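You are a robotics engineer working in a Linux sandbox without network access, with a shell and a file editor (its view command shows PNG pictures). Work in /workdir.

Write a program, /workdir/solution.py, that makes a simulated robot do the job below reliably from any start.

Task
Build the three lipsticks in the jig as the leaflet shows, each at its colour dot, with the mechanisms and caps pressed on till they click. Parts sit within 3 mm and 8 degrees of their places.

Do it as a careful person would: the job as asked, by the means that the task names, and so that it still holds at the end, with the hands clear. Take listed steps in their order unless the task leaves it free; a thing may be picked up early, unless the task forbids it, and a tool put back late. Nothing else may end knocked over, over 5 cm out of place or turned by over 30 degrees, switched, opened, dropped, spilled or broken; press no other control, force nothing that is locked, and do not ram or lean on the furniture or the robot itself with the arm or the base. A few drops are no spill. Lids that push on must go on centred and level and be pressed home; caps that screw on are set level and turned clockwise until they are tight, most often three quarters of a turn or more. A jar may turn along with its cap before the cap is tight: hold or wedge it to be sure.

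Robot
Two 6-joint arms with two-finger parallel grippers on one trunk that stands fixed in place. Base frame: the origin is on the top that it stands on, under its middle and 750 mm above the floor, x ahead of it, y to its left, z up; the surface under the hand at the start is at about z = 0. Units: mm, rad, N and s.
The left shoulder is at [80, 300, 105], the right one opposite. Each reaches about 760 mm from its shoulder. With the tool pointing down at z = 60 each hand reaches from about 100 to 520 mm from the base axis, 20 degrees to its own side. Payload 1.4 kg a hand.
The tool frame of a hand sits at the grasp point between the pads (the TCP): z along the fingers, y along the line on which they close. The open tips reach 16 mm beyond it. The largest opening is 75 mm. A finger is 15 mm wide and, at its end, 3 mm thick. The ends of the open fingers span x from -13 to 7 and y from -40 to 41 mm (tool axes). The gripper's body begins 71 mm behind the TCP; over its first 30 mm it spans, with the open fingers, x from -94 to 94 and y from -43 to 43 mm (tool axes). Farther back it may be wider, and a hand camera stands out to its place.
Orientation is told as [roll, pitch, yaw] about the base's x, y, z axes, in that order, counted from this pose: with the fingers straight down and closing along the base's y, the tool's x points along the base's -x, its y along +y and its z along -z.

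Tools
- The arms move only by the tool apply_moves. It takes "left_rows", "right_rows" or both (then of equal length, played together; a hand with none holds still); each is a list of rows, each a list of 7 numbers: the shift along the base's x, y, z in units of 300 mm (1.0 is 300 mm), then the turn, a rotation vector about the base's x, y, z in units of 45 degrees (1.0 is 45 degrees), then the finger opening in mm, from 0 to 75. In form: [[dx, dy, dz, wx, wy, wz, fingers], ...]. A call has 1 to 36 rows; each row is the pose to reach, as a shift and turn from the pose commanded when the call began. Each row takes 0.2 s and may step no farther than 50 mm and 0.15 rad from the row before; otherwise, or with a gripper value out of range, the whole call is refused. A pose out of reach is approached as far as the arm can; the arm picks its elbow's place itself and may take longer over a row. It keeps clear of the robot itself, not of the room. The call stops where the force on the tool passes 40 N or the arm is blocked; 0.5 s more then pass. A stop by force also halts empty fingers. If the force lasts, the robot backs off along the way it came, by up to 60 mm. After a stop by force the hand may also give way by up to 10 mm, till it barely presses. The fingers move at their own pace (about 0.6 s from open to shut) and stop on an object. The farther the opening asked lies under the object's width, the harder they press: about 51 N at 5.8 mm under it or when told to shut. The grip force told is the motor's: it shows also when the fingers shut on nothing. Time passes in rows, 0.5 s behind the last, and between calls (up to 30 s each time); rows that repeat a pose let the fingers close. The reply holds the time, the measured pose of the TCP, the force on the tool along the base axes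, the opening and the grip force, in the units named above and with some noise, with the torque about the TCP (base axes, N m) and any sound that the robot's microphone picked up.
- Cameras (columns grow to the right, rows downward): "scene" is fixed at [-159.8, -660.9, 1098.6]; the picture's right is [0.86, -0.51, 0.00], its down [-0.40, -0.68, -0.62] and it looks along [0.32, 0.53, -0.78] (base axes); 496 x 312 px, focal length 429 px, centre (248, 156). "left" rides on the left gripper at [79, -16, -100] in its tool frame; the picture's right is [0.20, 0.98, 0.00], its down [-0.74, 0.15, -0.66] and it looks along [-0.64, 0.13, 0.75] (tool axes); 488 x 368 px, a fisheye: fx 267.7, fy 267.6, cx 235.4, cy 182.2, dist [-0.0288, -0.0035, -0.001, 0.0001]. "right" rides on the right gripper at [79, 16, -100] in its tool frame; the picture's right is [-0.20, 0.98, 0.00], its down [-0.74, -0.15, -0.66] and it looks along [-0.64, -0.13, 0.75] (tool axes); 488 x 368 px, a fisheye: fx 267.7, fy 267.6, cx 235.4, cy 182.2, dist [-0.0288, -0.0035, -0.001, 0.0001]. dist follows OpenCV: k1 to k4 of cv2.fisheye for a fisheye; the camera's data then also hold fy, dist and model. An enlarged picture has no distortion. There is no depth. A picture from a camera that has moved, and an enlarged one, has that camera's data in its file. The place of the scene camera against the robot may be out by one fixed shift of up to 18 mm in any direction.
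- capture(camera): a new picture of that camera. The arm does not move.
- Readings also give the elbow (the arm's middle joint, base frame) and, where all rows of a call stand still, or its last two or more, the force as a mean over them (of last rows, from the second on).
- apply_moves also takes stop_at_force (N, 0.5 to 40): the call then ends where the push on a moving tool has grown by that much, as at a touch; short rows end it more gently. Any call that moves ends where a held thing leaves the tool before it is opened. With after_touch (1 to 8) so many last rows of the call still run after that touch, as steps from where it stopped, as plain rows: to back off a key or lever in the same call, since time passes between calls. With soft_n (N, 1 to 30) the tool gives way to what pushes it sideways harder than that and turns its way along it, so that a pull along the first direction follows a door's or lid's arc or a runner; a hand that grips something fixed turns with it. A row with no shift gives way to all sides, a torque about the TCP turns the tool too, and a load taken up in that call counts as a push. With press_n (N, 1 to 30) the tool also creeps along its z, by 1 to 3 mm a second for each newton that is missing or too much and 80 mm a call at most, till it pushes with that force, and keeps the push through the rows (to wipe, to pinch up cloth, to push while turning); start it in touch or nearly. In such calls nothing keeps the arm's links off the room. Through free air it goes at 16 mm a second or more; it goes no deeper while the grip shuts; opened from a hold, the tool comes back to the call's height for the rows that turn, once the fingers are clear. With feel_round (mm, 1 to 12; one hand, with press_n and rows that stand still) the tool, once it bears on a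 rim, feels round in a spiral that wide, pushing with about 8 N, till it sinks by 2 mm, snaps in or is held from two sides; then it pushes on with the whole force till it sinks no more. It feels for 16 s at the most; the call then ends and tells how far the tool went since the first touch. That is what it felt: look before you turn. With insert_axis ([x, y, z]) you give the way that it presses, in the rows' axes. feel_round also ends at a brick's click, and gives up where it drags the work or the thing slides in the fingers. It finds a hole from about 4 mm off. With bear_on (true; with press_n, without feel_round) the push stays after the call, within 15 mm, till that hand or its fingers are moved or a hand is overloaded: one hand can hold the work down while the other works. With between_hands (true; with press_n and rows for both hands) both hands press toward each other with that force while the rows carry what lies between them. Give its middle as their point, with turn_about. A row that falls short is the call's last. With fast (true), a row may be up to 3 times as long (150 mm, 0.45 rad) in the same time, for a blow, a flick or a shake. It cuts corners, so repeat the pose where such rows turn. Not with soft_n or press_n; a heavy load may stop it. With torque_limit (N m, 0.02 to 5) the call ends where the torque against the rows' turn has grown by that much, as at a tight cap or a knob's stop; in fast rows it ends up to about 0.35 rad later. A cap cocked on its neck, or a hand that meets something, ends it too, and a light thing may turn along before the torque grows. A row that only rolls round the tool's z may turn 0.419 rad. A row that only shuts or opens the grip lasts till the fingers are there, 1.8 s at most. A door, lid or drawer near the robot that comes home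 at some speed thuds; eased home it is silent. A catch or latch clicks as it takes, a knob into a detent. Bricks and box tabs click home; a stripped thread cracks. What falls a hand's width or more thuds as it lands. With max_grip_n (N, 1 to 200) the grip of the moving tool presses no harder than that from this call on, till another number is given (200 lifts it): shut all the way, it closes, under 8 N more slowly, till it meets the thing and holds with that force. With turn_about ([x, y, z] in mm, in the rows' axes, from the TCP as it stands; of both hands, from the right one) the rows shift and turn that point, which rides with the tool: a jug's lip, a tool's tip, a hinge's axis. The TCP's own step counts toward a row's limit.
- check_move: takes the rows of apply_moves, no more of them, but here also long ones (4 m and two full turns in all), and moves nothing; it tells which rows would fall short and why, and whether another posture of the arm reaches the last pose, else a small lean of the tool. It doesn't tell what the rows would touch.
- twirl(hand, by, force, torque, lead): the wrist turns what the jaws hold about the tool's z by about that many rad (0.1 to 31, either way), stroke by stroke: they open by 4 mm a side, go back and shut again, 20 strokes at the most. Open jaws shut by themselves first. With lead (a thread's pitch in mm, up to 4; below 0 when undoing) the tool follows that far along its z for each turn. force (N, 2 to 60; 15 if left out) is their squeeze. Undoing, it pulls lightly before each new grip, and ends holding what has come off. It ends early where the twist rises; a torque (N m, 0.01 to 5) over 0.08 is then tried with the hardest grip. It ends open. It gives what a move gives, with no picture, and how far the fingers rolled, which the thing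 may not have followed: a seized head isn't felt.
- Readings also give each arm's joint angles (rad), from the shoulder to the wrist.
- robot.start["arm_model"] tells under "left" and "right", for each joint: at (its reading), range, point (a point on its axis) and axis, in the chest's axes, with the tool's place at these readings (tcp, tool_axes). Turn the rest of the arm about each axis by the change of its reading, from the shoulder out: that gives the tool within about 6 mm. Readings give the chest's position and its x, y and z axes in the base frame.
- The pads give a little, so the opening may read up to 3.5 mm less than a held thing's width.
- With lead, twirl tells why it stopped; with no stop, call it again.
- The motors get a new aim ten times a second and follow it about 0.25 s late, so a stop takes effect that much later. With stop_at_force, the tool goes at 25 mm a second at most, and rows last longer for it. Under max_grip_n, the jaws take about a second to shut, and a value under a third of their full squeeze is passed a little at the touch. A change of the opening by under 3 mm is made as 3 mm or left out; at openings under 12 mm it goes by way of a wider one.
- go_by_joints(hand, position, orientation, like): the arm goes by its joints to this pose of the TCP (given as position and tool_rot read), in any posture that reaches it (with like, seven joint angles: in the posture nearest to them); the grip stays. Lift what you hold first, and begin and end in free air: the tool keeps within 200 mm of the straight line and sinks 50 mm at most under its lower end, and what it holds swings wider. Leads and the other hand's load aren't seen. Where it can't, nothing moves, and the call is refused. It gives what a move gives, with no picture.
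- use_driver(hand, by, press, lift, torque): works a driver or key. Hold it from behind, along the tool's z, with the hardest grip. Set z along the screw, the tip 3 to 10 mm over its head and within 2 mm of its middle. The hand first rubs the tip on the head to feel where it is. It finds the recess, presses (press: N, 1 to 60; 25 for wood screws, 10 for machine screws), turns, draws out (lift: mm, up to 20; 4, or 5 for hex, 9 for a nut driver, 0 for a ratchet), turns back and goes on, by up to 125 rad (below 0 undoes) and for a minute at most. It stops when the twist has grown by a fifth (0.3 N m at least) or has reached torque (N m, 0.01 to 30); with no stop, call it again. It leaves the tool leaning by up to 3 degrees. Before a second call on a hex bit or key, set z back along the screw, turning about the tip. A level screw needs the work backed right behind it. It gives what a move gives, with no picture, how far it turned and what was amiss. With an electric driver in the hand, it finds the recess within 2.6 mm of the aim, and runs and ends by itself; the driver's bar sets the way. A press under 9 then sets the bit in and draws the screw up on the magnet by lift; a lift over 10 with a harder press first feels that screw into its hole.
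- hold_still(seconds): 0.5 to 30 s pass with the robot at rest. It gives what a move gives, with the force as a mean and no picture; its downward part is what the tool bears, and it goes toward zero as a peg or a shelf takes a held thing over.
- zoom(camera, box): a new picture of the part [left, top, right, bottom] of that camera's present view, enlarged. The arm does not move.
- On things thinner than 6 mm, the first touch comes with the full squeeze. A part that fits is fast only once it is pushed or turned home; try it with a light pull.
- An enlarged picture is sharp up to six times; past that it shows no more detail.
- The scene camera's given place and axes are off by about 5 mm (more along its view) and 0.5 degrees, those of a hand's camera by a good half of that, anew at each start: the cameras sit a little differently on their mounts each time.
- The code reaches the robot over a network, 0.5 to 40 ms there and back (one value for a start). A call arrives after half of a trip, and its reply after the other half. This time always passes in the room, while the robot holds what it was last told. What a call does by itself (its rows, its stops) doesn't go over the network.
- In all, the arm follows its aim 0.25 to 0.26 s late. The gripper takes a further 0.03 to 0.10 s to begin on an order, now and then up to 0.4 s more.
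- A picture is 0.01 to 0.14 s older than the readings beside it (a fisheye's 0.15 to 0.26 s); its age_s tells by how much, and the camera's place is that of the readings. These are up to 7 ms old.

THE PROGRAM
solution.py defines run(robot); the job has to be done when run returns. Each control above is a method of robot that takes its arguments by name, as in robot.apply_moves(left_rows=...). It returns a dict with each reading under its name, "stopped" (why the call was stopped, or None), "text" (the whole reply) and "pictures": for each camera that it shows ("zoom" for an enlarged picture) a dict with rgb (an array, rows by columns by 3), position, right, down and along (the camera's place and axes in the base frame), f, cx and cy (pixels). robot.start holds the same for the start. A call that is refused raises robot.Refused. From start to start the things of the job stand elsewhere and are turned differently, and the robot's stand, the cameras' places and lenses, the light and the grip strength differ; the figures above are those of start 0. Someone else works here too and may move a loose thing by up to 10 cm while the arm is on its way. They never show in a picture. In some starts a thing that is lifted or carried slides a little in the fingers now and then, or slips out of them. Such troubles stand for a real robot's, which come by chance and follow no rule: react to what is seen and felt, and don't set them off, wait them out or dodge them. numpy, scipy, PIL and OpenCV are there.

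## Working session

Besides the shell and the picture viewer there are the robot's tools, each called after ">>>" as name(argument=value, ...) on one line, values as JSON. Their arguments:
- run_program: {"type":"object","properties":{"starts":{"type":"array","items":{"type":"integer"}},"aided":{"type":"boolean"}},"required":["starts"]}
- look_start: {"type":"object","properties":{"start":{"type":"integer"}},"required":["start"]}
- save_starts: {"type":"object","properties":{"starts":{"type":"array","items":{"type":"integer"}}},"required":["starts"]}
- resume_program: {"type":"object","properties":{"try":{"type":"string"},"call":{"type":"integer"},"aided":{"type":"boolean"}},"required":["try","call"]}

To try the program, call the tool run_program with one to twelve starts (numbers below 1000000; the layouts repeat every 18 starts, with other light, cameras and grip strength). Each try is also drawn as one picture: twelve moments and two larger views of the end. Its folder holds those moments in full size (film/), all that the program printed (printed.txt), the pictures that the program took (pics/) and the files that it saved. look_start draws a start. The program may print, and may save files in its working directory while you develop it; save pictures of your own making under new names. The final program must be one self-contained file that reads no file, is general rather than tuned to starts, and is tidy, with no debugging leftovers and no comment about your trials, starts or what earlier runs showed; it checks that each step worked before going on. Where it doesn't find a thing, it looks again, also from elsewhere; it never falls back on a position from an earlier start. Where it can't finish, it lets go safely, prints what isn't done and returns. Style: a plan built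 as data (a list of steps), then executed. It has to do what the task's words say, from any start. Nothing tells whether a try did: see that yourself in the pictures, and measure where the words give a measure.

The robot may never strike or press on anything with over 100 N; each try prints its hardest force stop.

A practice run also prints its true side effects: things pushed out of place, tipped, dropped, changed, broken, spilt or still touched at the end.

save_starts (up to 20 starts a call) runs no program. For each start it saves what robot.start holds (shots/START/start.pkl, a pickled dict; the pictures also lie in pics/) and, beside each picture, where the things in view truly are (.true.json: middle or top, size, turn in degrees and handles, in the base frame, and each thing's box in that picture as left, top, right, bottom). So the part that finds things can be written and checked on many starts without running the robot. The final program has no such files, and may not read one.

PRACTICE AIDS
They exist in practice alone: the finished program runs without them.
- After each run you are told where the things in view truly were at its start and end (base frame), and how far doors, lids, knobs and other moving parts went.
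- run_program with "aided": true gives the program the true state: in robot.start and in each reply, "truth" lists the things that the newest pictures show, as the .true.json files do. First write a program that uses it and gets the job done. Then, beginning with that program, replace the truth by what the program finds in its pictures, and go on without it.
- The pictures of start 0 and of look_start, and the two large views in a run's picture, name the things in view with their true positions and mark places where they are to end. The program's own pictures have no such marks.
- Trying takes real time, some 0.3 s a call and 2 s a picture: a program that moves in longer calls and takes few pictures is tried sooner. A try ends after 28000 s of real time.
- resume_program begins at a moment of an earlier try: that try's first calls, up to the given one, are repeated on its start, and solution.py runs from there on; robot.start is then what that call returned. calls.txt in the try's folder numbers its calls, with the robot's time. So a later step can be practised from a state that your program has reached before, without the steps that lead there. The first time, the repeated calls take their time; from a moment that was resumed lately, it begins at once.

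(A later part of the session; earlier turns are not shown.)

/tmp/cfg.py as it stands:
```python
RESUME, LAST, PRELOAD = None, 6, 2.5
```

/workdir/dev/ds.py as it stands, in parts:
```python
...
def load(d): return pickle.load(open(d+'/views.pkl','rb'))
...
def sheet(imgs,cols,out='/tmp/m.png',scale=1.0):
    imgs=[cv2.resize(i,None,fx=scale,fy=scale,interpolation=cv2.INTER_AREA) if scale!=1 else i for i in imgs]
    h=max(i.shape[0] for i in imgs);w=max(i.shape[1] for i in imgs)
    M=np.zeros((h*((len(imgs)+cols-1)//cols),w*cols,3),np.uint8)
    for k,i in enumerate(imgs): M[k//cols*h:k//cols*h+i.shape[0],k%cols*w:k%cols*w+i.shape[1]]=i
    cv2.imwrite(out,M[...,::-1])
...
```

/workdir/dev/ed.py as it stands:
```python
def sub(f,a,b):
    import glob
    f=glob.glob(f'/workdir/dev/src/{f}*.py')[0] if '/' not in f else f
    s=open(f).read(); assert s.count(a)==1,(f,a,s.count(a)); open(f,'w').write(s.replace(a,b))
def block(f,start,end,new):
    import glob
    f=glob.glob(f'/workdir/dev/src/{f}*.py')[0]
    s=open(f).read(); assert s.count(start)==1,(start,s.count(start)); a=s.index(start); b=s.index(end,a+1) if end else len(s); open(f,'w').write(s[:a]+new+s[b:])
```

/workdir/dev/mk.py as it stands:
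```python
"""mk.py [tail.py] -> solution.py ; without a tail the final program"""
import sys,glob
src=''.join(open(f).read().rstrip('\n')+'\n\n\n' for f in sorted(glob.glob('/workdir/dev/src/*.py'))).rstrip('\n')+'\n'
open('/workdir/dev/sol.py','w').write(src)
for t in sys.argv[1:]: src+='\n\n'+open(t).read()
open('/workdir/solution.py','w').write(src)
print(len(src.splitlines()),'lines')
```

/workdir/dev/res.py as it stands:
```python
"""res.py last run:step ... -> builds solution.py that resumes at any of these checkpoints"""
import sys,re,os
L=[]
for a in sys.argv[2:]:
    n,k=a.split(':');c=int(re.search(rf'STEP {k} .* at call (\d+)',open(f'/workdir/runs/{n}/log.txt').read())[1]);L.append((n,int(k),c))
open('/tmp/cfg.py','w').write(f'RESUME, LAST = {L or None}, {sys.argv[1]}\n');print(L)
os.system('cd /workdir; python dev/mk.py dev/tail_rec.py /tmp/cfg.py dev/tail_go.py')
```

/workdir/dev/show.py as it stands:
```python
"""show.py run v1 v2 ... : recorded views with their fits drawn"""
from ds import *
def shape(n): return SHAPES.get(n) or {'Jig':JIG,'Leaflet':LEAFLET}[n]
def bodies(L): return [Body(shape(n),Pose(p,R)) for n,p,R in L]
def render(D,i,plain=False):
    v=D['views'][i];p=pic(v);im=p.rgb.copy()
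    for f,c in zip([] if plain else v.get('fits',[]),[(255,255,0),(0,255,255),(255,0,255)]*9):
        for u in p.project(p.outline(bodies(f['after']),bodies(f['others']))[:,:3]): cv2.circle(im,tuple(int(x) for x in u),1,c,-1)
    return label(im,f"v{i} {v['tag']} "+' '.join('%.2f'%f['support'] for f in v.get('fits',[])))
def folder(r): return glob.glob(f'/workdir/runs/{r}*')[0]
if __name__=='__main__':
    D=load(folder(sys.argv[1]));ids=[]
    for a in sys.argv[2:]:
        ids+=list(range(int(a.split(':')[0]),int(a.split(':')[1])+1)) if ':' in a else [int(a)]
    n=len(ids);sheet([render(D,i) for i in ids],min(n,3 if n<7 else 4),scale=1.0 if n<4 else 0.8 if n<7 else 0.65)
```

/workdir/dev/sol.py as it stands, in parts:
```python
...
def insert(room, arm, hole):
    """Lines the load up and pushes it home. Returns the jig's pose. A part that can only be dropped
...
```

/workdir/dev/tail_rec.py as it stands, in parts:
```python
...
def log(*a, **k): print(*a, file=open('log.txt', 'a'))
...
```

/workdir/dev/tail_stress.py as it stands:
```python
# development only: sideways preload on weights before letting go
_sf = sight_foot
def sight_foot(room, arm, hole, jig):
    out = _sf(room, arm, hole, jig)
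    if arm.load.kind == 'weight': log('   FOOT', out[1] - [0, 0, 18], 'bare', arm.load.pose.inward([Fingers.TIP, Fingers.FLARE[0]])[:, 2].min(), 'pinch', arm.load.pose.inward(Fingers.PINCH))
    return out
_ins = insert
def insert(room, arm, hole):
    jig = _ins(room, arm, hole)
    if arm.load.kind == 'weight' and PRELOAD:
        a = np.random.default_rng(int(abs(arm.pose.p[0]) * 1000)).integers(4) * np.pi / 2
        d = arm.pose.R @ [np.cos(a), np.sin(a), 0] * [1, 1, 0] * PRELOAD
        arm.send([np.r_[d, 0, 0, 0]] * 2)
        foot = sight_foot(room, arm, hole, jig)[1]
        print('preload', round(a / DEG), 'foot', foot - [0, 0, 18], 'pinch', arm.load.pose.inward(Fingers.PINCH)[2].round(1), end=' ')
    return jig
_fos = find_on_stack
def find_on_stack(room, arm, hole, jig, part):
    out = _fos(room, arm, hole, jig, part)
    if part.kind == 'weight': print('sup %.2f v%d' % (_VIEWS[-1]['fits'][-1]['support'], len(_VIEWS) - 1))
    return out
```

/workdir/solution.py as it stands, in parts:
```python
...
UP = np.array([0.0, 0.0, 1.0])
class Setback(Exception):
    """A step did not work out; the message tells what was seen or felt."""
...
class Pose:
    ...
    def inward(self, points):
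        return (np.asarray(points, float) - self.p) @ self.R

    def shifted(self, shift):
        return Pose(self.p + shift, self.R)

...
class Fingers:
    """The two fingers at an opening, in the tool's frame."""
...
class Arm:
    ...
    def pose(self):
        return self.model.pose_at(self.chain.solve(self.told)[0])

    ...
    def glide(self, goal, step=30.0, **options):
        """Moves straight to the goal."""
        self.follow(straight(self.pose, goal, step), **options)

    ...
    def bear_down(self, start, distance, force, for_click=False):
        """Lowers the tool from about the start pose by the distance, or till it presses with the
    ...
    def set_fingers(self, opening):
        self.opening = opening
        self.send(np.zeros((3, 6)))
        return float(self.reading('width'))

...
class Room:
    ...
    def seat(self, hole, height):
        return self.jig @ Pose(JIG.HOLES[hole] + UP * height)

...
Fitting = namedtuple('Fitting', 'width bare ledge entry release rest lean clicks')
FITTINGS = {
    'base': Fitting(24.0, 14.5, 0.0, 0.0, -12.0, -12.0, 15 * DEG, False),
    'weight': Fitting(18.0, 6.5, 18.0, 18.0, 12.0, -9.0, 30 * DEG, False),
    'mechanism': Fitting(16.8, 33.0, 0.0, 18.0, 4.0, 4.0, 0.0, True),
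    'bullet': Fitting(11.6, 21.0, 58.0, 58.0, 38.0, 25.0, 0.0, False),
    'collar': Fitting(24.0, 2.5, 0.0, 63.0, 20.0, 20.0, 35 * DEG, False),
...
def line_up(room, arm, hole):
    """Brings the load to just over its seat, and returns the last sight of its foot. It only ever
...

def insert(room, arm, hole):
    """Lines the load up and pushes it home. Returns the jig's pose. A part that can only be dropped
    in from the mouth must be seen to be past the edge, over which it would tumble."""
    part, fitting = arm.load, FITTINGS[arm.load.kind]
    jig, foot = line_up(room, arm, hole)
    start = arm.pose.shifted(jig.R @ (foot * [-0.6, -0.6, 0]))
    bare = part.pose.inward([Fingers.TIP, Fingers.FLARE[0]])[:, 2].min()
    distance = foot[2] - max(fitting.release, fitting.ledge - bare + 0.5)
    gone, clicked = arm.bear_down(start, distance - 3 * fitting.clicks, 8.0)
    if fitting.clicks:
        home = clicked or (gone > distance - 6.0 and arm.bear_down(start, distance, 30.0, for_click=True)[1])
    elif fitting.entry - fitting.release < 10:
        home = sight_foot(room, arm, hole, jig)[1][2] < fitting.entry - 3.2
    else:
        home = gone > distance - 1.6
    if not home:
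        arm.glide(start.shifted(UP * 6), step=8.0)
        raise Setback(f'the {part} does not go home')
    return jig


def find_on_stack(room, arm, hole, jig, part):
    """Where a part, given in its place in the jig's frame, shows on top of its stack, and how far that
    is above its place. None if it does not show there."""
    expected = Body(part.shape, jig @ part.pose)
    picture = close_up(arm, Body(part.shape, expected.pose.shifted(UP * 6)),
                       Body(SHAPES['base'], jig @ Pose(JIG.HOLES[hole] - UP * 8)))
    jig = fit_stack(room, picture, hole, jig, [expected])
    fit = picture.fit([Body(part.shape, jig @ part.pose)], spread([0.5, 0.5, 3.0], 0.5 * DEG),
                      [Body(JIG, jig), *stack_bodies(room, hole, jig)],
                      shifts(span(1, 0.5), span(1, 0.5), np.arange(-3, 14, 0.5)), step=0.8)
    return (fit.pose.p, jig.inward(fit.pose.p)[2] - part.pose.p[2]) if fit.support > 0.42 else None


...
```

>>> run_program(starts=[2,5,9,12], aided=true)

```text
start 2: the program ran to its end; ended at 391 s after 290 calls; force stops 0; side effects: none; picture: runs/037_start2/film.png
truly, at the start (base frame, mm): red lipstick base middle [197.0, 145.0, 19.0], turned -78.0 degrees; steel weight middle [253.0, -254.0, 10.0], turned -81.0 degrees; pink dummy bullet middle [419.0, -45.0, 20.0], turned 131.0 degrees; gold collar middle [256.0, 157.0, 9.0], turned -78.0 degrees; black lipstick base middle [209.0, 90.0, 19.0], turned -78.0 degrees; steel weight middle [261.0, -309.0, 10.0], turned -81.0 degrees; gold collar middle [312.0, -245.0, 9.0], turned -81.0 degrees; teal lipstick base middle [186.0, 200.0, 19.0], turned -78.0 degrees; steel weight middle [269.0, -364.0, 10.0], turned -81.0 degrees; purple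 dummy bullet middle [334.0, -102.0, 20.0], turned 76.0 degrees; gold collar middle [329.0, -355.0, 9.0], turned -81.0 degrees; silver mechanism middle [371.0, -236.0, 31.0], turned -81.0 degrees; red lipstick cap middle [326.0, 115.0, 24.0], turned -78.0 degrees; silver mechanism middle [380.0, -291.0, 31.0], turned -81.0 degrees; black lipstick cap middle [303.0, 224.0, 24.0], turned -78.0 degrees; silver mechanism middle [388.0, -346.0, 31.0], turned -81.0 degrees
truly, at the end (base frame, mm): red lipstick base middle [279.0, -4.0, 23.0], turned -79.0 degrees; steel weight middle [277.0, -136.0, 17.0], turned -30.0 degrees; pink dummy bullet middle [419.0, -45.0, 20.0], turned 131.0 degrees; gold collar middle [256.0, 157.0, 9.0], turned -78.0 degrees; black lipstick base middle [279.0, -70.0, 23.0], turned -89.0 degrees; red dummy bullet middle [171.0, -112.0, 20.0], turned 19.0 degrees; gold collar middle [312.0, -245.0, 9.0], turned -81.0 degrees; teal lipstick base middle [279.0, -136.0, 23.0], turned -63.0 degrees; purple dummy bullet middle [334.0, -102.0, 20.0], turned 76.0 degrees; gold collar middle [329.0, -355.0, 9.0], turned -81.0 degrees; silver mechanism middle [371.0, -236.0, 31.0], turned -81.0 degrees; red lipstick cap middle [326.0, 115.0, 24.0], turned -78.0 degrees; silver mechanism middle [380.0, -291.0, 31.0], turned -81.0 degrees; black lipstick cap middle [303.0, 224.0, 24.0], turned -78.0 degrees; silver mechanism middle [388.0, -346.0, 31.0], turned -81.0 degrees; teal lipstick cap middle [315.0, 169.0, 24.0], turned -78.0 degrees
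preload 270 foot [ 0.3  -0.09 -5.42] pinch 7.3 sup 0.88 v68
preload 90 foot [ 0.56  0.33 -6.28] pinch 7.4 sup 0.80 v86
preload 0 foot [-0.58 -1.33 -5.44] pinch 6.7 sup 0.88 v97

start 5: the program ran to its end; ended at 377 s after 280 calls; force stops 0; side effects: none; picture: runs/037_start5/film.png
truly, at the start (base frame, mm): red lipstick base middle [301.0, 190.0, 19.0], turned -105.0 degrees; steel weight middle [279.0, -287.0, 10.0], turned -92.0 degrees; pink dummy bullet middle [200.0, -169.0, 20.0], turned -4.0 degrees; gold collar middle [359.0, 174.0, 9.0], turned -105.0 degrees; black lipstick base middle [286.0, 136.0, 19.0], turned -105.0 degrees; steel weight middle [277.0, -343.0, 10.0], turned -92.0 degrees; red dummy bullet middle [441.0, -134.0, 20.0], turned -32.0 degrees; gold collar middle [339.0, -289.0, 9.0], turned -92.0 degrees; teal lipstick base middle [316.0, 244.0, 19.0], turned -105.0 degrees; steel weight middle [275.0, -399.0, 10.0], turned -92.0 degrees; purple dummy bullet middle [110.0, 159.0, 20.0], turned -78.0 degrees; gold collar middle [335.0, -401.0, 9.0], turned -92.0 degrees; silver mechanism middle [399.0, -291.0, 31.0], turned -92.0 degrees; red lipstick cap middle [402.0, 104.0, 24.0], turned -105.0 degrees; silver mechanism middle [397.0, -347.0, 31.0], turned -92.0 degrees; black lipstick cap middle [431.0, 212.0, 24.0], turned -105.0 degrees
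truly, at the end (base frame, mm): red lipstick base middle [279.0, -4.0, 23.0], turned -139.0 degrees; pink dummy bullet middle [200.0, -169.0, 20.0], turned -4.0 degrees; gold collar middle [359.0, 174.0, 9.0], turned -105.0 degrees; black lipstick base middle [279.0, -70.0, 23.0], turned -128.0 degrees; red dummy bullet middle [441.0, -134.0, 20.0], turned -32.0 degrees; gold collar middle [339.0, -289.0, 9.0], turned -92.0 degrees; teal lipstick base middle [279.0, -136.0, 23.0], turned -153.0 degrees; steel weight middle [279.0, -135.0, 17.0], turned -31.0 degrees; gold collar middle [335.0, -401.0, 9.0], turned -92.0 degrees; silver mechanism middle [399.0, -291.0, 31.0], turned -92.0 degrees; red lipstick cap middle [402.0, 104.0, 24.0], turned -105.0 degrees; silver mechanism middle [397.0, -347.0, 31.0], turned -92.0 degrees; black lipstick cap middle [431.0, 212.0, 24.0], turned -105.0 degrees; silver mechanism middle [395.0, -403.0, 31.0], turned -92.0 degrees; teal lipstick cap middle [417.0, 158.0, 24.0], turned -105.0 degrees; blue nest middle [260.0, -496.0, 21.0], turned -90.0 degrees
preload 270 foot [ 0.63  0.3  -6.53] pinch 8.1 sup 0.70 v70
preload 180 foot [ 1.03  0.92 -5.91] pinch 7.6 sup 0.46 v84
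preload 0 foot [ 1.05 -0.26 -5.83] pinch 7.7 sup 0.81 v95

start 9: the program ran to its end; ended at 372 s after 289 calls; force stops 0; side effects: none; picture: runs/037_start9/film.png
truly, at the start (base frame, mm): red lipstick base middle [275.0, 259.0, 19.0], turned -81.0 degrees; steel weight middle [238.0, -144.0, 10.0], turned -103.0 degrees; pink dummy bullet middle [183.0, 29.0, 20.0], turned 133.0 degrees; gold collar middle [334.0, 269.0, 9.0], turned -81.0 degrees; black lipstick base middle [284.0, 204.0, 19.0], turned -81.0 degrees; steel weight middle [225.0, -199.0, 10.0], turned -103.0 degrees; red dummy bullet middle [346.0, 117.0, 20.0], turned 168.0 degrees; gold collar middle [296.0, -158.0, 9.0], turned -103.0 degrees; teal lipstick base middle [266.0, 315.0, 19.0], turned -81.0 degrees; steel weight middle [213.0, -253.0, 10.0], turned -103.0 degrees; purple dummy bullet middle [171.0, 271.0, 20.0], turned -41.0 degrees; gold collar middle [271.0, -267.0, 9.0], turned -103.0 degrees; silver mechanism middle [355.0, -171.0, 31.0], turned -103.0 degrees; red lipstick cap middle [402.0, 224.0, 24.0], turned -81.0 degrees; silver mechanism middle [342.0, -226.0, 31.0], turned -103.0 degrees; black lipstick cap middle [384.0, 334.0, 24.0], turned -81.0 degrees
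truly, at the end (base frame, mm): red lipstick base middle [279.0, 96.0, 23.0], turned -121.0 degrees; steel weight middle [278.0, 96.0, 17.0], turned -92.0 degrees; pink dummy bullet middle [183.0, 29.0, 20.0], turned 133.0 degrees; gold collar middle [334.0, 269.0, 9.0], turned -81.0 degrees; black lipstick base middle [279.0, 30.0, 23.0], turned -119.0 degrees; steel weight middle [278.0, 30.0, 17.0], turned -110.0 degrees; red dummy bullet middle [346.0, 117.0, 20.0], turned 168.0 degrees; gold collar middle [296.0, -158.0, 9.0], turned -103.0 degrees; teal lipstick base middle [279.0, -36.0, 23.0], turned -131.0 degrees; steel weight middle [278.0, -36.0, 17.0], turned -36.0 degrees; purple dummy bullet middle [171.0, 271.0, 20.0], turned -41.0 degrees; gold collar middle [271.0, -267.0, 9.0], turned -103.0 degrees; silver mechanism middle [355.0, -171.0, 31.0], turned -103.0 degrees; red lipstick cap middle [402.0, 224.0, 24.0], turned -81.0 degrees; silver mechanism middle [342.0, -226.0, 31.0], turned -103.0 degrees; black lipstick cap middle [384.0, 334.0, 24.0], turned -81.0 degrees
preload 90 foot [-0.4   1.32 -6.06] pinch 8.4 sup 0.67 v74
preload 270 foot [-0.17 -1.6  -5.73] pinch 7.0 sup 0.80 v87
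preload 180 foot [ 0.   -0.16 -4.45] pinch 5.9 sup 0.79 v99

start 12: the program ran to its end; ended at 371 s after 266 calls; force stops 0; side effects: none; picture: runs/037_start12/film.png
truly, at the start (base frame, mm): steel weight middle [190.0, 76.0, 10.0], turned -112.0 degrees; pink dummy bullet middle [153.0, 263.0, 20.0], turned -11.0 degrees; gold collar middle [206.0, 509.0, 9.0], turned -121.0 degrees; steel weight middle [169.0, 24.0, 10.0], turned -112.0 degrees; red dummy bullet middle [406.0, 396.0, 20.0], turned 135.0 degrees; gold collar middle [246.0, 54.0, 9.0], turned -112.0 degrees; teal lipstick base middle [183.0, 588.0, 19.0], turned -121.0 degrees; steel weight middle [149.0, -28.0, 10.0], turned -112.0 degrees; purple dummy bullet middle [337.0, 204.0, 20.0], turned 75.0 degrees; gold collar middle [205.0, -50.0, 9.0], turned -112.0 degrees; silver mechanism middle [302.0, 32.0, 31.0], turned -112.0 degrees; red lipstick cap middle [229.0, 430.0, 24.0], turned -121.0 degrees; silver mechanism middle [281.0, -20.0, 31.0], turned -112.0 degrees; black lipstick cap middle [286.0, 526.0, 24.0], turned -121.0 degrees; silver mechanism middle [260.0, -72.0, 31.0], turned -112.0 degrees; teal lipstick cap middle [257.0, 478.0, 24.0], turned -121.0 degrees
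truly, at the end (base frame, mm): gold collar middle [206.0, 509.0, 9.0], turned -121.0 degrees; red dummy bullet middle [406.0, 396.0, 20.0], turned 135.0 degrees; teal lipstick base middle [279.0, 164.0, 23.0], turned 139.0 degrees; steel weight middle [280.0, 164.0, 17.0], turned -72.0 degrees; purple dummy bullet middle [337.0, 204.0, 20.0], turned 75.0 degrees; silver mechanism middle [302.0, 32.0, 31.0], turned -112.0 degrees; red lipstick cap middle [229.0, 430.0, 24.0], turned -121.0 degrees; silver mechanism middle [281.0, -20.0, 31.0], turned -112.0 degrees; black lipstick cap middle [286.0, 526.0, 24.0], turned -121.0 degrees; silver mechanism middle [260.0, -72.0, 31.0], turned -112.0 degrees; teal lipstick cap middle [257.0, 478.0, 24.0], turned -121.0 degrees; red nest middle [260.0, -308.0, 21.0], turned -90.0 degrees; bronze bush middle [322.0, -310.0, 24.0], turned -90.0 degrees; yellow die spring middle [384.0, -252.0, 39.0], turned -90.0 degrees; bronze bush middle [382.0, -310.0, 24.0], turned -90.0 degrees; brass thumb nut middle [322.0, -252.0, 17.0], turned -90.0 degrees
preload 90 foot [-0.65 -0.27 -6.63] pinch 7.9 sup 0.72 v66
preload 90 foot [-0.65 -0.39 -4.68] pinch 6.6 sup 0.77 v77
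preload 270 foot [ 0.11 -0.9  -4.35] pinch 7.0 sup 0.64 v89
```

```bash
cd /workdir/dev; export OMP_NUM_THREADS=1 OPENBLAS_NUM_THREADS=1; cat > /tmp/w.py <<'E'
import sys; sys.path.insert(0,'/workdir/dev')
from show import *
ims=[]
for r,ids in [('037_start5',[83,84,70]),('037_start9',[73,74]),('037_start12',[89])]:
    D=load(folder(r))
    for i in ids: ims.append(render(D,i,i not in (83,73)))
sheet(ims,3,scale=0.8)
E
python /tmp/w.py; for s in 2 5 9 12; do grep -B3 "ask \[0. 0. 0.\].*w 36" ../runs/037_start$s/log.txt | grep FOOT; done; grep -h SETBACK ../runs/037*/log.txt | grep -v "still not"; grep -h "PICK weight" ../runs/037*/log.txt | cut -c1-80
```

```text
   FOOT [ 0.3  -0.09 -5.42] bare 5.4380229360373455 pinch [-1.34  0.08  7.26]
   FOOT [ 0.56  0.33 -6.28] bare 5.921212442519269 pinch [-0.03 -0.03  7.37]
   FOOT [-0.58 -1.33 -5.44] bare 5.317537014551756 pinch [-0.41 -0.04  6.71]
   FOOT [ 0.63  0.3  -6.53] bare 6.189610077097952 pinch [0.62 0.13 8.08]
   FOOT [ 1.03  0.92 -5.91] bare 5.785774923887121 pinch [-1.05  0.24  7.63]
   FOOT [ 1.05 -0.26 -5.83] bare 5.881087179979187 pinch [-0.55  0.14  7.74]
   FOOT [-0.4   1.32 -6.06] bare 6.101819288342293 pinch [0.28 0.1  8.45]
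   FOOT [-0.17 -1.6  -5.73] bare 5.121821417218317 pinch [ 0.61 -0.09  7.04]
   FOOT [ 0.   -0.16 -4.45] bare 4.390903092793372 pinch [ 0.64 -0.08  5.91]
   FOOT [-0.65 -0.27 -6.63] bare 5.995075241924487 pinch [-0.39  0.12  7.86]
   FOOT [-0.65 -0.39 -4.68] bare 4.784817006311902 pinch [0.9  0.08 6.64]
   FOOT [ 0.11 -0.9  -4.35] bare 5.173595702929753 pinch [-0.45  0.04  7.03]
  PICK weight [192.  74.   3.] left tilt 10 swing -0 cost 0.1 call 169
  PICK weight [173.  22.   4.] left tilt 10 swing -2 cost 0.2 call 202
  PICK weight [152. -31.   3.] left tilt 10 swing 4 cost 0.3 call 233
  PICK weight [ 272. -365.    4.] right tilt 10 swing -3 cost 0.1 call 173
  PICK weight [ 264. -308.    3.] right tilt 5 swing -8 cost 0.1 call 205
  PICK weight [ 256. -254.    3.] right tilt 5 swing -13 cost 0.1 call 255
  PICK weight [ 278. -343.    4.] right tilt 10 swing 1 cost 0.1 call 179
  PICK weight [ 280. -290.    1.] right tilt 10 swing -3 cost 0.1 call 210
  PICK weight [ 277. -401.    4.] right tilt 10 swing 5 cost 0.1 call 249
  PICK weight [ 244. -146.    5.] right tilt 15 swing 0 cost 0.2 call 186
  PICK weight [ 228. -196.    3.] right tilt 10 swing 29 cost 0.3 call 221
  PICK weight [ 215. -249.    4.] right tilt 5 swing -39 cost 0.5 call 256
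```

View /tmp/m.png

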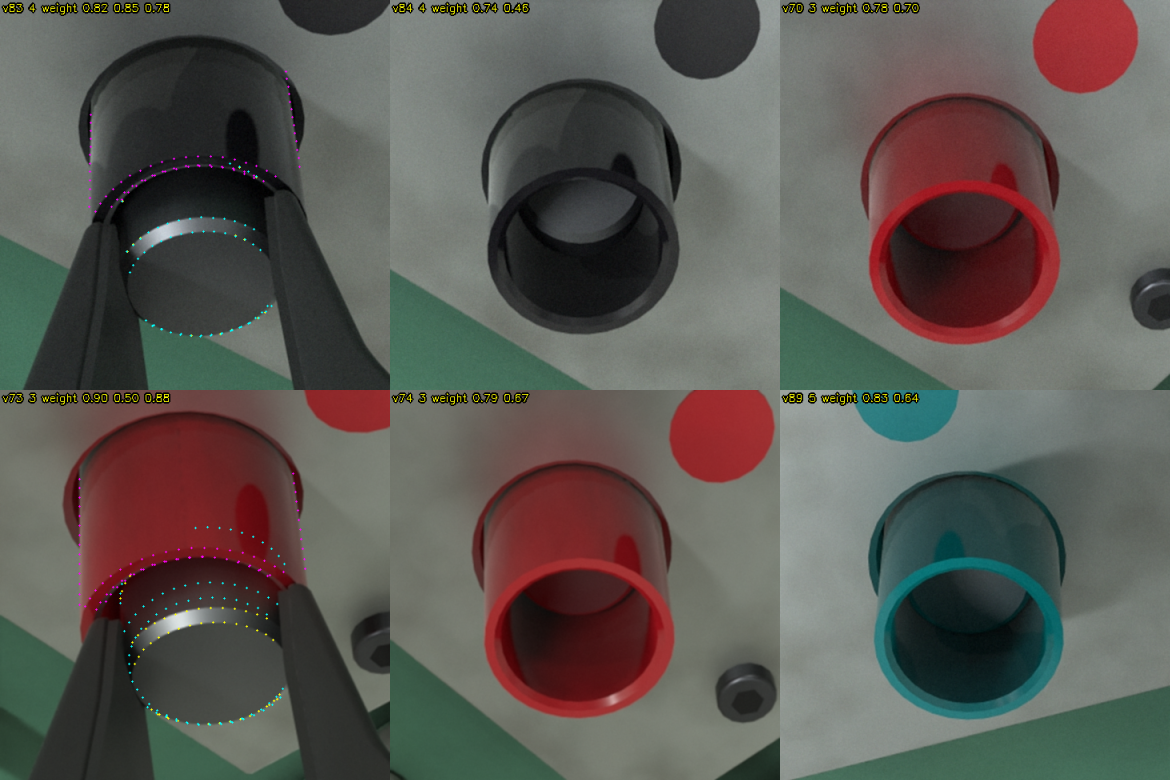

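```bash
cd /workdir; python dev/res.py 9 037_start5:5 037_start2:3 037_start9:3 037_start12:3; echo "PRELOAD = 4.0" >> /tmp/cfg.py; python dev/mk.py dev/tail_rec.py /tmp/cfg.py dev/tail_stress.py dev/tail_go.py
```

```text
1842 lines
[('037_start5', 5, 247), ('037_start2', 3, 169), ('037_start9', 3, 182), ('037_start12', 3, 167)]
1866 lines
```

>>> resume_program(try="037_start5", call=247, aided=true)

```text
start 5: the program ran to its end; ended at 519 s after 181 calls; force stops 0; side effects: none; picture: runs/038_start5/film.png
truly, at the start (base frame, mm): red lipstick base middle [301.0, 190.0, 19.0], turned -105.0 degrees; steel weight middle [279.0, -287.0, 10.0], turned -92.0 degrees; pink dummy bullet middle [200.0, -169.0, 20.0], turned -4.0 degrees; gold collar middle [359.0, 174.0, 9.0], turned -105.0 degrees; black lipstick base middle [286.0, 136.0, 19.0], turned -105.0 degrees; steel weight middle [277.0, -343.0, 10.0], turned -92.0 degrees; red dummy bullet middle [441.0, -134.0, 20.0], turned -32.0 degrees; gold collar middle [339.0, -289.0, 9.0], turned -92.0 degrees; teal lipstick base middle [316.0, 244.0, 19.0], turned -105.0 degrees; steel weight middle [275.0, -399.0, 10.0], turned -92.0 degrees; purple dummy bullet middle [110.0, 159.0, 20.0], turned -78.0 degrees; gold collar middle [335.0, -401.0, 9.0], turned -92.0 degrees; silver mechanism middle [399.0, -291.0, 31.0], turned -92.0 degrees; red lipstick cap middle [402.0, 104.0, 24.0], turned -105.0 degrees; silver mechanism middle [397.0, -347.0, 31.0], turned -92.0 degrees; black lipstick cap middle [431.0, 212.0, 24.0], turned -105.0 degrees
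truly, at the end (base frame, mm): red lipstick base middle [279.0, -4.0, 23.0], turned -138.0 degrees; pink dummy bullet middle [200.0, -169.0, 20.0], turned -4.0 degrees; gold collar middle [359.0, 174.0, 9.0], turned -105.0 degrees; black lipstick base middle [279.0, -70.0, 23.0], turned -125.0 degrees; red dummy bullet middle [441.0, -134.0, 20.0], turned -32.0 degrees; gold collar middle [339.0, -289.0, 9.0], turned -92.0 degrees; teal lipstick base middle [279.0, -136.0, 23.0], turned -157.0 degrees; gold collar middle [335.0, -401.0, 9.0], turned -92.0 degrees; silver mechanism middle [279.0, -4.0, 51.0], turned -42.0 degrees; red lipstick cap middle [402.0, 104.0, 24.0], turned -105.0 degrees; silver mechanism middle [279.0, -70.0, 51.0], turned -31.0 degrees; black lipstick cap middle [431.0, 212.0, 24.0], turned -105.0 degrees; silver mechanism middle [279.0, -136.0, 51.0], turned -31.0 degrees; teal lipstick cap middle [417.0, 158.0, 24.0], turned -105.0 degrees; blue nest middle [260.0, -496.0, 21.0], turned -90.0 degrees; yellow die spring middle [384.0, -494.0, 39.0], turned -90.0 degrees
preload 90 foot [ 0.32  1.09 -6.26] pinch 7.7 sup 0.68 v10
```

>>> resume_program(try="037_start9", call=182, aided=true)

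```text
start 9: the program ran to its end; ended at 550 s after 275 calls; force stops 0; side effects: none; picture: runs/039_start9/film.png
truly, at the start (base frame, mm): red lipstick base middle [275.0, 259.0, 19.0], turned -81.0 degrees; steel weight middle [238.0, -144.0, 10.0], turned -103.0 degrees; pink dummy bullet middle [183.0, 29.0, 20.0], turned 133.0 degrees; gold collar middle [334.0, 269.0, 9.0], turned -81.0 degrees; black lipstick base middle [284.0, 204.0, 19.0], turned -81.0 degrees; steel weight middle [225.0, -199.0, 10.0], turned -103.0 degrees; red dummy bullet middle [346.0, 117.0, 20.0], turned 168.0 degrees; gold collar middle [296.0, -158.0, 9.0], turned -103.0 degrees; teal lipstick base middle [266.0, 315.0, 19.0], turned -81.0 degrees; steel weight middle [213.0, -253.0, 10.0], turned -103.0 degrees; purple dummy bullet middle [171.0, 271.0, 20.0], turned -41.0 degrees; gold collar middle [271.0, -267.0, 9.0], turned -103.0 degrees; silver mechanism middle [355.0, -171.0, 31.0], turned -103.0 degrees; red lipstick cap middle [402.0, 224.0, 24.0], turned -81.0 degrees; silver mechanism middle [342.0, -226.0, 31.0], turned -103.0 degrees; black lipstick cap middle [384.0, 334.0, 24.0], turned -81.0 degrees
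truly, at the end (base frame, mm): red lipstick base middle [279.0, 96.0, 23.0], turned -112.0 degrees; pink dummy bullet middle [183.0, 29.0, 20.0], turned 133.0 degrees; gold collar middle [334.0, 269.0, 9.0], turned -81.0 degrees; black lipstick base middle [279.0, 30.0, 23.0], turned -110.0 degrees; red dummy bullet middle [346.0, 117.0, 20.0], turned 168.0 degrees; gold collar middle [296.0, -158.0, 9.0], turned -103.0 degrees; teal lipstick base middle [279.0, -36.0, 23.0], turned -125.0 degrees; purple dummy bullet middle [171.0, 271.0, 20.0], turned -41.0 degrees; gold collar middle [271.0, -267.0, 9.0], turned -103.0 degrees; silver mechanism middle [279.0, -36.0, 51.0], turned -74.0 degrees; red lipstick cap middle [402.0, 224.0, 24.0], turned -81.0 degrees; silver mechanism middle [279.0, 30.0, 51.0], turned -48.0 degrees; black lipstick cap middle [384.0, 334.0, 24.0], turned -81.0 degrees; silver mechanism middle [279.0, 96.0, 51.0], turned -44.0 degrees; teal lipstick cap middle [393.0, 279.0, 24.0], turned -81.0 degrees; blue nest middle [260.0, -396.0, 21.0], turned -90.0 degrees
preload 180 foot [ 2.07  2.07 -6.66] pinch 8.8 sup 0.68 v16
preload 270 foot [ 0.42  0.07 -4.73] pinch 6.9 sup 0.29 v28
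sup 0.47 v30
preload 90 foot [-1.29  0.23 -6.  ] pinch 7.2 sup 0.83 v42
[7 mechanism] the mechanism does not go home
```

```bash
cd /workdir/dev; export OMP_NUM_THREADS=1 OPENBLAS_NUM_THREADS=1; cat > /tmp/w.py <<'E'
import sys; sys.path.insert(0,'/workdir/dev')
from show import *
ims=[]
for r,ids in [('039_start9',[27,28,30])]:
    D=load(folder(r))
    for i in ids: ims.append(render(D,i,True))
sheet(ims,3,scale=0.8)
E
python /tmp/w.py; cd ..; awk '/^STEP 4 /,/^STEP 5 /' runs/039_start9/log.txt | grep -v "measure_load\|fit_stack" | cut -c1-130 | tail -22 | head -13;  awk '/^STEP 7 /,/^STEP 8 /' runs/039_start9/log.txt | grep -v "measure_load\|fit_stack" | cut -c1-130 | tail -42
```

```text
    v22 sight_jig Jig sup 0.68 n 895 px/mm 2.1 moved [-1.34  1.25 -0.17] [-0.06  0.63  0.31] sd [0.06 0.04 0.12]
  #253 r x2 ask [-3.08 -0.45 -7.09] got [-3.93 -1.74 -8.59] F [ 0.9  1.  -0.5] w 16.1   
  #254 r x2 ask [ 0.48  0.81 -4.7 ] got [ 0.42  1.88 -2.27] F [ 1.2 -0.3  0.9] w 16.1   
   FOOT [ 0.93  1.01 13.82] bare 4.886042280672669 pinch [ 1.23 -0.05  6.78]
  #256 r x2 ask [-0.29 -0.19 -6.12] got [-0.04 -0.36 -5.89] F [ 0.2 -0.2 -0.5] w 16.1   
   FOOT [0.64 0.5  8.17] bare 4.957772772911297 pinch [ 1.24 -0.01  6.87]
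  #258 r x2 ask [-0.17  0.07 -4.81] got [-0.26 -0.54 -4.78] F [ 0.5  0.6 -0.5] w 16.1   
   FOOT [0.45 0.2  3.46] bare 4.996001513581575 pinch [ 1.2  -0.    6.91]
  #260 r x4 ask [-0.34 -0.05 -7.96] got [-0.64  0.04 -7.67] F [0.  0.5 1.1] w 16.1   
   FOOT [ 0.21 -0.14 -4.38] bare 4.755038445249053 pinch [ 1.45 -0.02  6.68]
  #262 r x2 ask [ 3.45 -2.02 -0.  ] got [ 1.53 -1.25  0.31] F [-0.7  0.7  0.6] w 16.1   
   FOOT [ 0.42  0.07 -4.73] bare 5.027414010496035 pinch [1.17 0.03 6.93]
  #264 r x3 ask [0. 0. 0.] got [-0.2   0.5  -0.46] F [0.  0.4 0.3] w 36.1   
    v53 grip mechanism sup 0.89 n 278 px/mm 6.5 moved [ 1.39 -0.21  0.18] [-0.39 -0.23  0.  ] sd [0.06 0.02 0.1 ]
  #363 r x4 ask [  0.76   0.66 -25.88] got [  0.31  -0.8  -23.95] F [ 0.6 -0.9 -0.1] w 34.5 {'stop_at_force': 15}  
  #364 r x2 ask [ 0.48  1.02 -1.87] got [ 0.42  0.6  -2.55] F [0.3 0.4 0.5] w 34.5 {'stop_at_force': 15}  
    v54 grip mechanism sup 0.90 n 273 px/mm 6.4 moved [-0.91  0.69 -0.41] [-0.39 -0.19  0.  ] sd [0.05 0.02 0.07]
  #366 r x3 ask [0. 0. 0.] got [-0.59  0.63 -1.17] F [ 0.9 -0.2  1.1] w 15.6   
  #367 r x2 ask [ 0.2  -0.03 15.15] got [-0.81 -0.81 13.06] F [ 1.4 -0.1 -0.5] w 15.6   
  SETBACK the mechanism is still not in its place call 368
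  #372 r x3 ask [  3.42   2.58 -29.48] got [  4.86   3.14 -29.91] F [ 0.   0.1 -0.6] w 15.4   
    v57 sight_jig Jig sup 0.64 n 1068 px/mm 2.2 moved [ 0.21  0.6  -0.85] [-0.01  0.12  0.05] sd [0.08 0.07 0.14]
  #375 r x2 ask [-1.07 -0.49 -9.91] got [ -1.18  -0.75 -11.42] F [ 0.1 -0.1  0. ] w 15.4   
  #376 r x2 ask [ 0.11  0.19 -4.8 ] got [ 1.54  0.14 -3.25] F [-1.3 -0.7 -1.1] w 15.4   
  #378 r x2 ask [-0.69 -0.09 -6.11] got [ -2.13  -0.07 -10.27] F [-0.6 -2.1 -1.3] w 15.4   
  #380 r x5 ask [-0.83  0.31 -9.01] got [ 2.5   2.25 -1.93] F [0.6 0.  3.6] w 15.4   
  #381 r x5 ask [-0.08  0.09 -9.01] got [ 0.78  0.37 -0.61] F [-0.8 -1.1  5.2] w 15.4   
  #382 r x5 ask [-0.08  0.08 -9.02] got [ 0.79 -0.05 -0.72] F [ 0.4 -0.4  9.8] w 15.4   
  #383 r x9 ask [ 0.19 -0.2  21.28] got [-0.46 -0.63  1.72] F [ 0.1 -0.7 -0.2] w 15.4   
  #384 r x3 ask [-4.23 -1.83  7.83] got [-5.81 -3.2   3.44] F [-0.3  0.  -0.1] w 15.4   
  SETBACK the mechanism does not go home call 384
  #385 r x3 ask [0. 0. 0.] got [0. 0. 0.] F [ 0.   0.1 -0.6] w 15.4   
  #386 r x4 ask [ 0.43 -0.5  48.08] got [-0.12  1.56 49.77] F [-1.1 -0.3 -1.1] w 15.4   
  #388 r x3 ask [ 2.68 -0.75 -1.93] got [ 1.93 -0.4  -4.21] F [0.6 0.9 0. ] w 15.4   
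  #389 r x2 ask [  0.59  -0.17 -21.91] got [ -0.13  -0.26 -22.18] F [ 0.7  0.3 -0.4] w 15.4   
    v61 sight_jig Jig sup 0.64 n 1062 px/mm 2.2 moved [-0.19  0.58 -0.47] [0.03 0.13 0.13] sd [0.08 0.07 0.15]
  #392 r x2 ask [  0.86   0.49 -10.15] got [ 1.27  0.1  -8.24] F [ 1.   0.3 -0.8] w 15.4   
  #393 r x2 ask [-0.25  0.26 -7.88] got [ 0.08 -0.7  -8.5 ] F [0.3 0.6 0. ] w 15.4   
  #395 r x2 ask [-0.1   0.87 -6.04] got [ 1.03  0.85 -3.65] F [-1.3 -1.3  0.3] w 15.4   
  #397 r x2 ask [-0.84 -0.04 -3.51] got [-1.58  0.09 -4.53] F [-0.3  0.4  0.6] w 15.4   
  #399 r x5 ask [-1.01 -0.16 -9.01] got [-0.32 -0.69 -8.98] F [-0.1  0.6  0.3] w 15.4   
  #400 r x3 ask [-0.04  0.05 -4.78] got [-0.68  0.28 -3.88] F [1.4 0.4 0.7] w 15.4   
  #401 r x2 ask [-0.02  0.02 -2.  ] got [-0.08 -0.22 -1.69] F [0.9 0.2 0.8] w 15.4   
  #402 r x2 ask [-0.02  0.02 -2.2 ] got [-0.1   0.3  -0.09] F [0.6 0.5 2.8] w 15.4   
  #403 r x2 ask [-0.02  0.02 -2.1 ] got [ 0.2   0.09 -0.28] F [ 0.4 -0.2  4.2] w 15.4   
  #404 r x2 ask [-0.02  0.02 -2.36] got [ 0.2  -0.52 -0.04] F [0.6 0.4 5.1] w 15.4   
  #405 r x3 ask [-0.03  0.03 -3.75] got [ 0.31 -0.11 -0.3 ] F [0.2 1.1 7.4] w 15.4   
  #406 r x3 ask [-0.06  0.05 -5.82] got [-0.31 -0.02 -0.4 ] F [-0.8  0.2 10. ] w 15.4   
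  #407 r x4 ask [-0.09  0.08 -9.03] got [-0.6  -0.72 -1.13] F [-0.7 -1.9 11.4] w 15.4   heard: snap
  #408 r x8 ask [ 0.2  -0.18 20.51] got [0.22 0.86 0.9 ] F [ 0.  -1.   0.8] w 15.4   
  #409 r x3 ask [0. 0. 0.] got [ 0.61  0.38 -0.55] F [-0.1 -0.2  0.1] w 34.5   
  #410 r x5 ask [ 0.43 -0.43 45.13] got [ 0.18 -0.6  39.16] F [-0.3 -0.1 -0.1] w 34.5   
    v65 find_on_stack mechanism sup 0.81 n 221 px/mm 5.8 moved [ 0.31  0.37 -0.65] [ 0.02 -0.09  0.  ] sd [0.06 0.07 0.12]
  SETBACK the mechanism is still not in its place call 411
STEP 8 Step(kind='mechanism', colour='', dot='teal') at call 411
```

View /tmp/m.png

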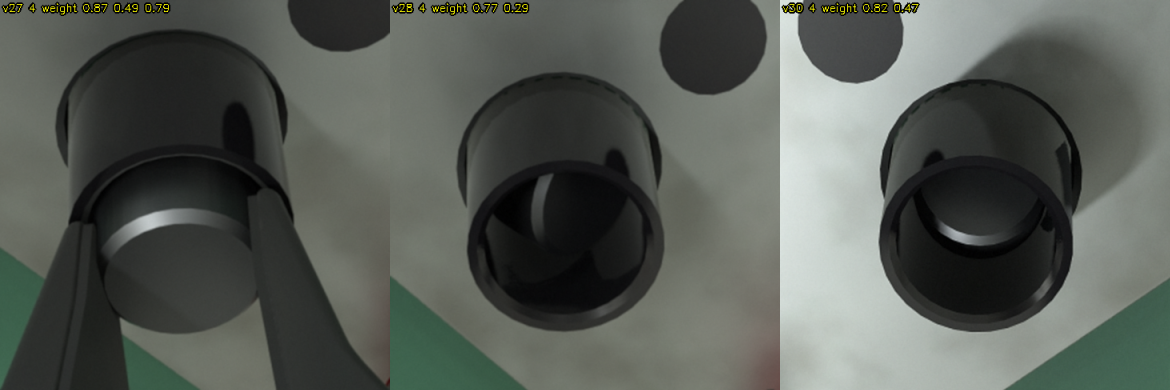

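```bash
cd /workdir; cat > dev/wstat2.py <<'E'
import sys,re,glob,numpy as np
np.set_printoptions(suppress=True,precision=1,linewidth=200,floatmode='fixed',sign=' ')
for d in sorted(sum((glob.glob(f'/workdir/runs/{r}_*') for r in sys.argv[1:]),[])):
    last=None;mv=np.zeros(3);out=[]
    for l in open(d+'/log.txt'):
        m=re.search(r'FOOT \[(.*?)\] bare ([\d.]+)',l)
        if m:
            f=np.array(m[1].split(),float)
            if f[2]<0 and last is not None: out.append(f'{f} err{f-last-mv} gap {float(m[2])+f[2]:.1f} |')
            last=f;mv=np.zeros(3)
        m=re.search(r'got \[(.*?)\]',l)
        if m: mv=mv+np.array(m[1].split(),float)
        m=re.search(r'(v\d+) find_on_stack weight sup ([\d.]+)',l)
        if m and out: print(d[-7:],m[1],m[2],*out);out=[];last=None
E
python dev/wstat2.py 037 038 039
```

```text
start12 v66 0.72 [-0.2 -0.4 -6.8] err[ 0.2  0.1 -1.1] gap -0.1 | [-0.7 -0.3 -6.6] err[-0.2 -1.2  0.3] gap -0.6 |
start12 v77 0.77 [-0.5 -0.5 -4.8] err[ 0.1  0.2 -0.1] gap 0.1 | [-0.7 -0.4 -4.7] err[-0.6 -0.8 -0.1] gap 0.1 |
start12 v89 0.64 [ 0.9 -0.7 -4.8] err[ 1.2 -0.1 -0.8] gap 0.7 | [ 0.1 -0.9 -4.3] err[-0.2  0.8  0.4] gap 0.8 |
_start2 v68 0.88 [ 0.3 -0.0 -5.5] err[ 0.2  0.4 -0.4] gap 0.0 | [ 0.3 -0.1 -5.4] err[-1.2  0.7 -0.2] gap 0.0 |
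_start2 v86 0.80 [ 0.6  0.3 -6.0] err[-0.6 -0.6  0.6] gap 0.0 | [ 0.6  0.3 -6.3] err[ 1.1 -0.8 -0.1] gap -0.4 |
_start2 v97 0.88 [ 0.2 -1.0 -5.8] err[-0.2  1.1 -0.6] gap 0.1 | [-0.6 -1.3 -5.4] err[-0.2 -0.4  0.4] gap -0.1 |
_start5 v70 0.70 [ 0.5  0.2 -6.3] err[-0.1 -0.3 -0.3] gap -0.2 | [ 0.6  0.3 -6.5] err[-0.7  0.8 -0.2] gap -0.3 |
_start5 v84 0.46 [ 0.7  0.8 -5.2] err[ 0.2  0.3 -0.6] gap 0.0 | [ 1.0  0.9 -5.9] err[ 0.1  0.2 -0.2] gap -0.1 |
_start5 v95 0.81 [ 1.6  0.1 -6.4] err[ 0.1  0.6 -1.0] gap -0.3 | [ 1.1 -0.3 -5.8] err[-0.0 -0.0  0.5] gap 0.1 |
_start9 v74 0.67 [-0.3  1.5 -6.2] err[ 1.0  0.9 -1.1] gap -0.3 | [-0.4  1.3 -6.1] err[ 0.1 -0.3 -0.1] gap 0.0 |
_start9 v87 0.80 [ 0.3 -0.8 -5.0] err[ 0.0 -0.1 -0.2] gap -0.0 | [-0.2 -1.6 -5.7] err[-1.7 -0.1 -0.5] gap -0.6 |
_start9 v99 0.79 [ 0.1 -0.3 -4.7] err[ 0.1 -1.0  0.5] gap -0.2 | [ 0.0 -0.2 -4.5] err[-0.6 -0.4  0.2] gap -0.1 |
_start5 v10 0.68 [ 1.3  0.6 -6.4] err[ 0.6  0.7 -1.1] gap -0.3 | [ 0.3  1.1 -6.3] err[ 0.2 -1.4  0.1] gap -0.4 |
_start9 v16 0.68 [ 0.7 -1.0 -7.0] err[-0.1  0.2 -1.8] gap -1.0 | [ 2.1  2.1 -6.7] err[ 0.1  0.6 -0.7] gap -0.2 |
_start9 v28 0.29 [ 0.2 -0.1 -4.4] err[ 0.4 -0.4 -0.2] gap 0.4 | [ 0.4  0.1 -4.7] err[-1.3  1.5 -0.7] gap 0.3 |
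_start9 v42 0.83 [-0.6 -0.3 -5.7] err[-0.5 -0.3  0.2] gap 0.0 | [-1.3  0.2 -6.0] err[ 1.6 -0.9 -0.1] gap -0.2 |
```

```bash
cd /workdir/dev; python - <<'E'
from ed import *
sub('70', "'weight': Fitting(18.0, 6.5, 18.0, 18.0, 12.0, -9.0,", "'weight': Fitting(18.0, 6.7, 18.0, 18.0, 14.2, -9.0,")
block('70', 'def insert(', 'def find_on_stack', '''def drop_in(room, arm, hole, jig, lowest):
    """Lets a part that the fingers cannot follow fall from the mouth of its seat. So that it does not
    tumble, it must hang past the edge and free of the wall, with the fingers clear of the rim, which
    they touch when its foot is at the lowest. Returns whether it got past the edge."""
    fitting = FITTINGS[arm.load.kind]
    highest = fitting.entry - 2.8
    for _ in range(8):
        jig, foot = sight_foot(room, arm, hole, jig)
        if foot[2] > highest + 1.3 or (np.hypot(*foot[:2]) < 0.7 and lowest < foot[2] < highest):
            break
        arm.glide(arm.pose.shifted(0.7 * jig.R @ (UP * (lowest + highest) / 2 - foot)))
    if foot[2] < highest:
        arm.set_fingers(fitting.width + 2.5)
    return foot[2] < highest


def insert(room, arm, hole):
    """Lines the load up and pushes it home. Returns the jig's pose."""
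    part, fitting = arm.load, FITTINGS[arm.load.kind]
    jig, foot = line_up(room, arm, hole)
    start = arm.pose.shifted(jig.R @ (foot * [-0.6, -0.6, 0]))
    lowest = fitting.ledge - part.pose.inward([Fingers.TIP, Fingers.FLARE[0]])[:, 2].min() + 0.5
    distance = foot[2] - max(fitting.release, lowest)
    gone, clicked = arm.bear_down(start, distance - 3 * fitting.clicks, 8.0)
    if fitting.clicks:
        home = clicked or (gone > distance - 6.0 and arm.bear_down(start, distance, 30.0, for_click=True)[1])
    elif fitting.entry - fitting.release < 10:
        home = drop_in(room, arm, hole, jig, lowest)
    else:
        home = gone > distance - 1.6
    if not home:
        arm.glide(start.shifted(UP * 6), step=8.0)
        raise Setback(f'the {part} does not go home')
    return jig


''')
E
cat > tail_stress.py <<'E'
# development only: log of the weight's place in the mouth
_sf = sight_foot
def sight_foot(room, arm, hole, jig):
    out = _sf(room, arm, hole, jig)
    if arm.load.kind == 'weight': log('   FOOT', out[1] - [0, 0, 18], 'bare', arm.load.pose.inward([Fingers.TIP, Fingers.FLARE[0]])[:, 2].min(), 'pinch', arm.load.pose.inward(Fingers.PINCH))
    return out
E
cat > res.py <<'E'
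"""res.py last run:step ... -> builds solution.py that resumes at any of these checkpoints"""
import sys,re,os
L=[]
for a in sys.argv[2:]:
    n,k=a.split(':');c=int(re.search(rf'STEP {k} .* at call (\d+)',open(f'/workdir/runs/{n}/log.txt').read())[1]);L.append((n,int(k),c))
open('/tmp/cfg.py','w').write(f'RESUME, LAST = {L or None}, {sys.argv[1]}\n');print(L)
os.system('cd /workdir; python dev/mk.py dev/tail_rec.py /tmp/cfg.py dev/tail_stress.py dev/tail_go.py')
E
cd ..; python dev/res.py 18
```

```text
1865 lines
[]
```

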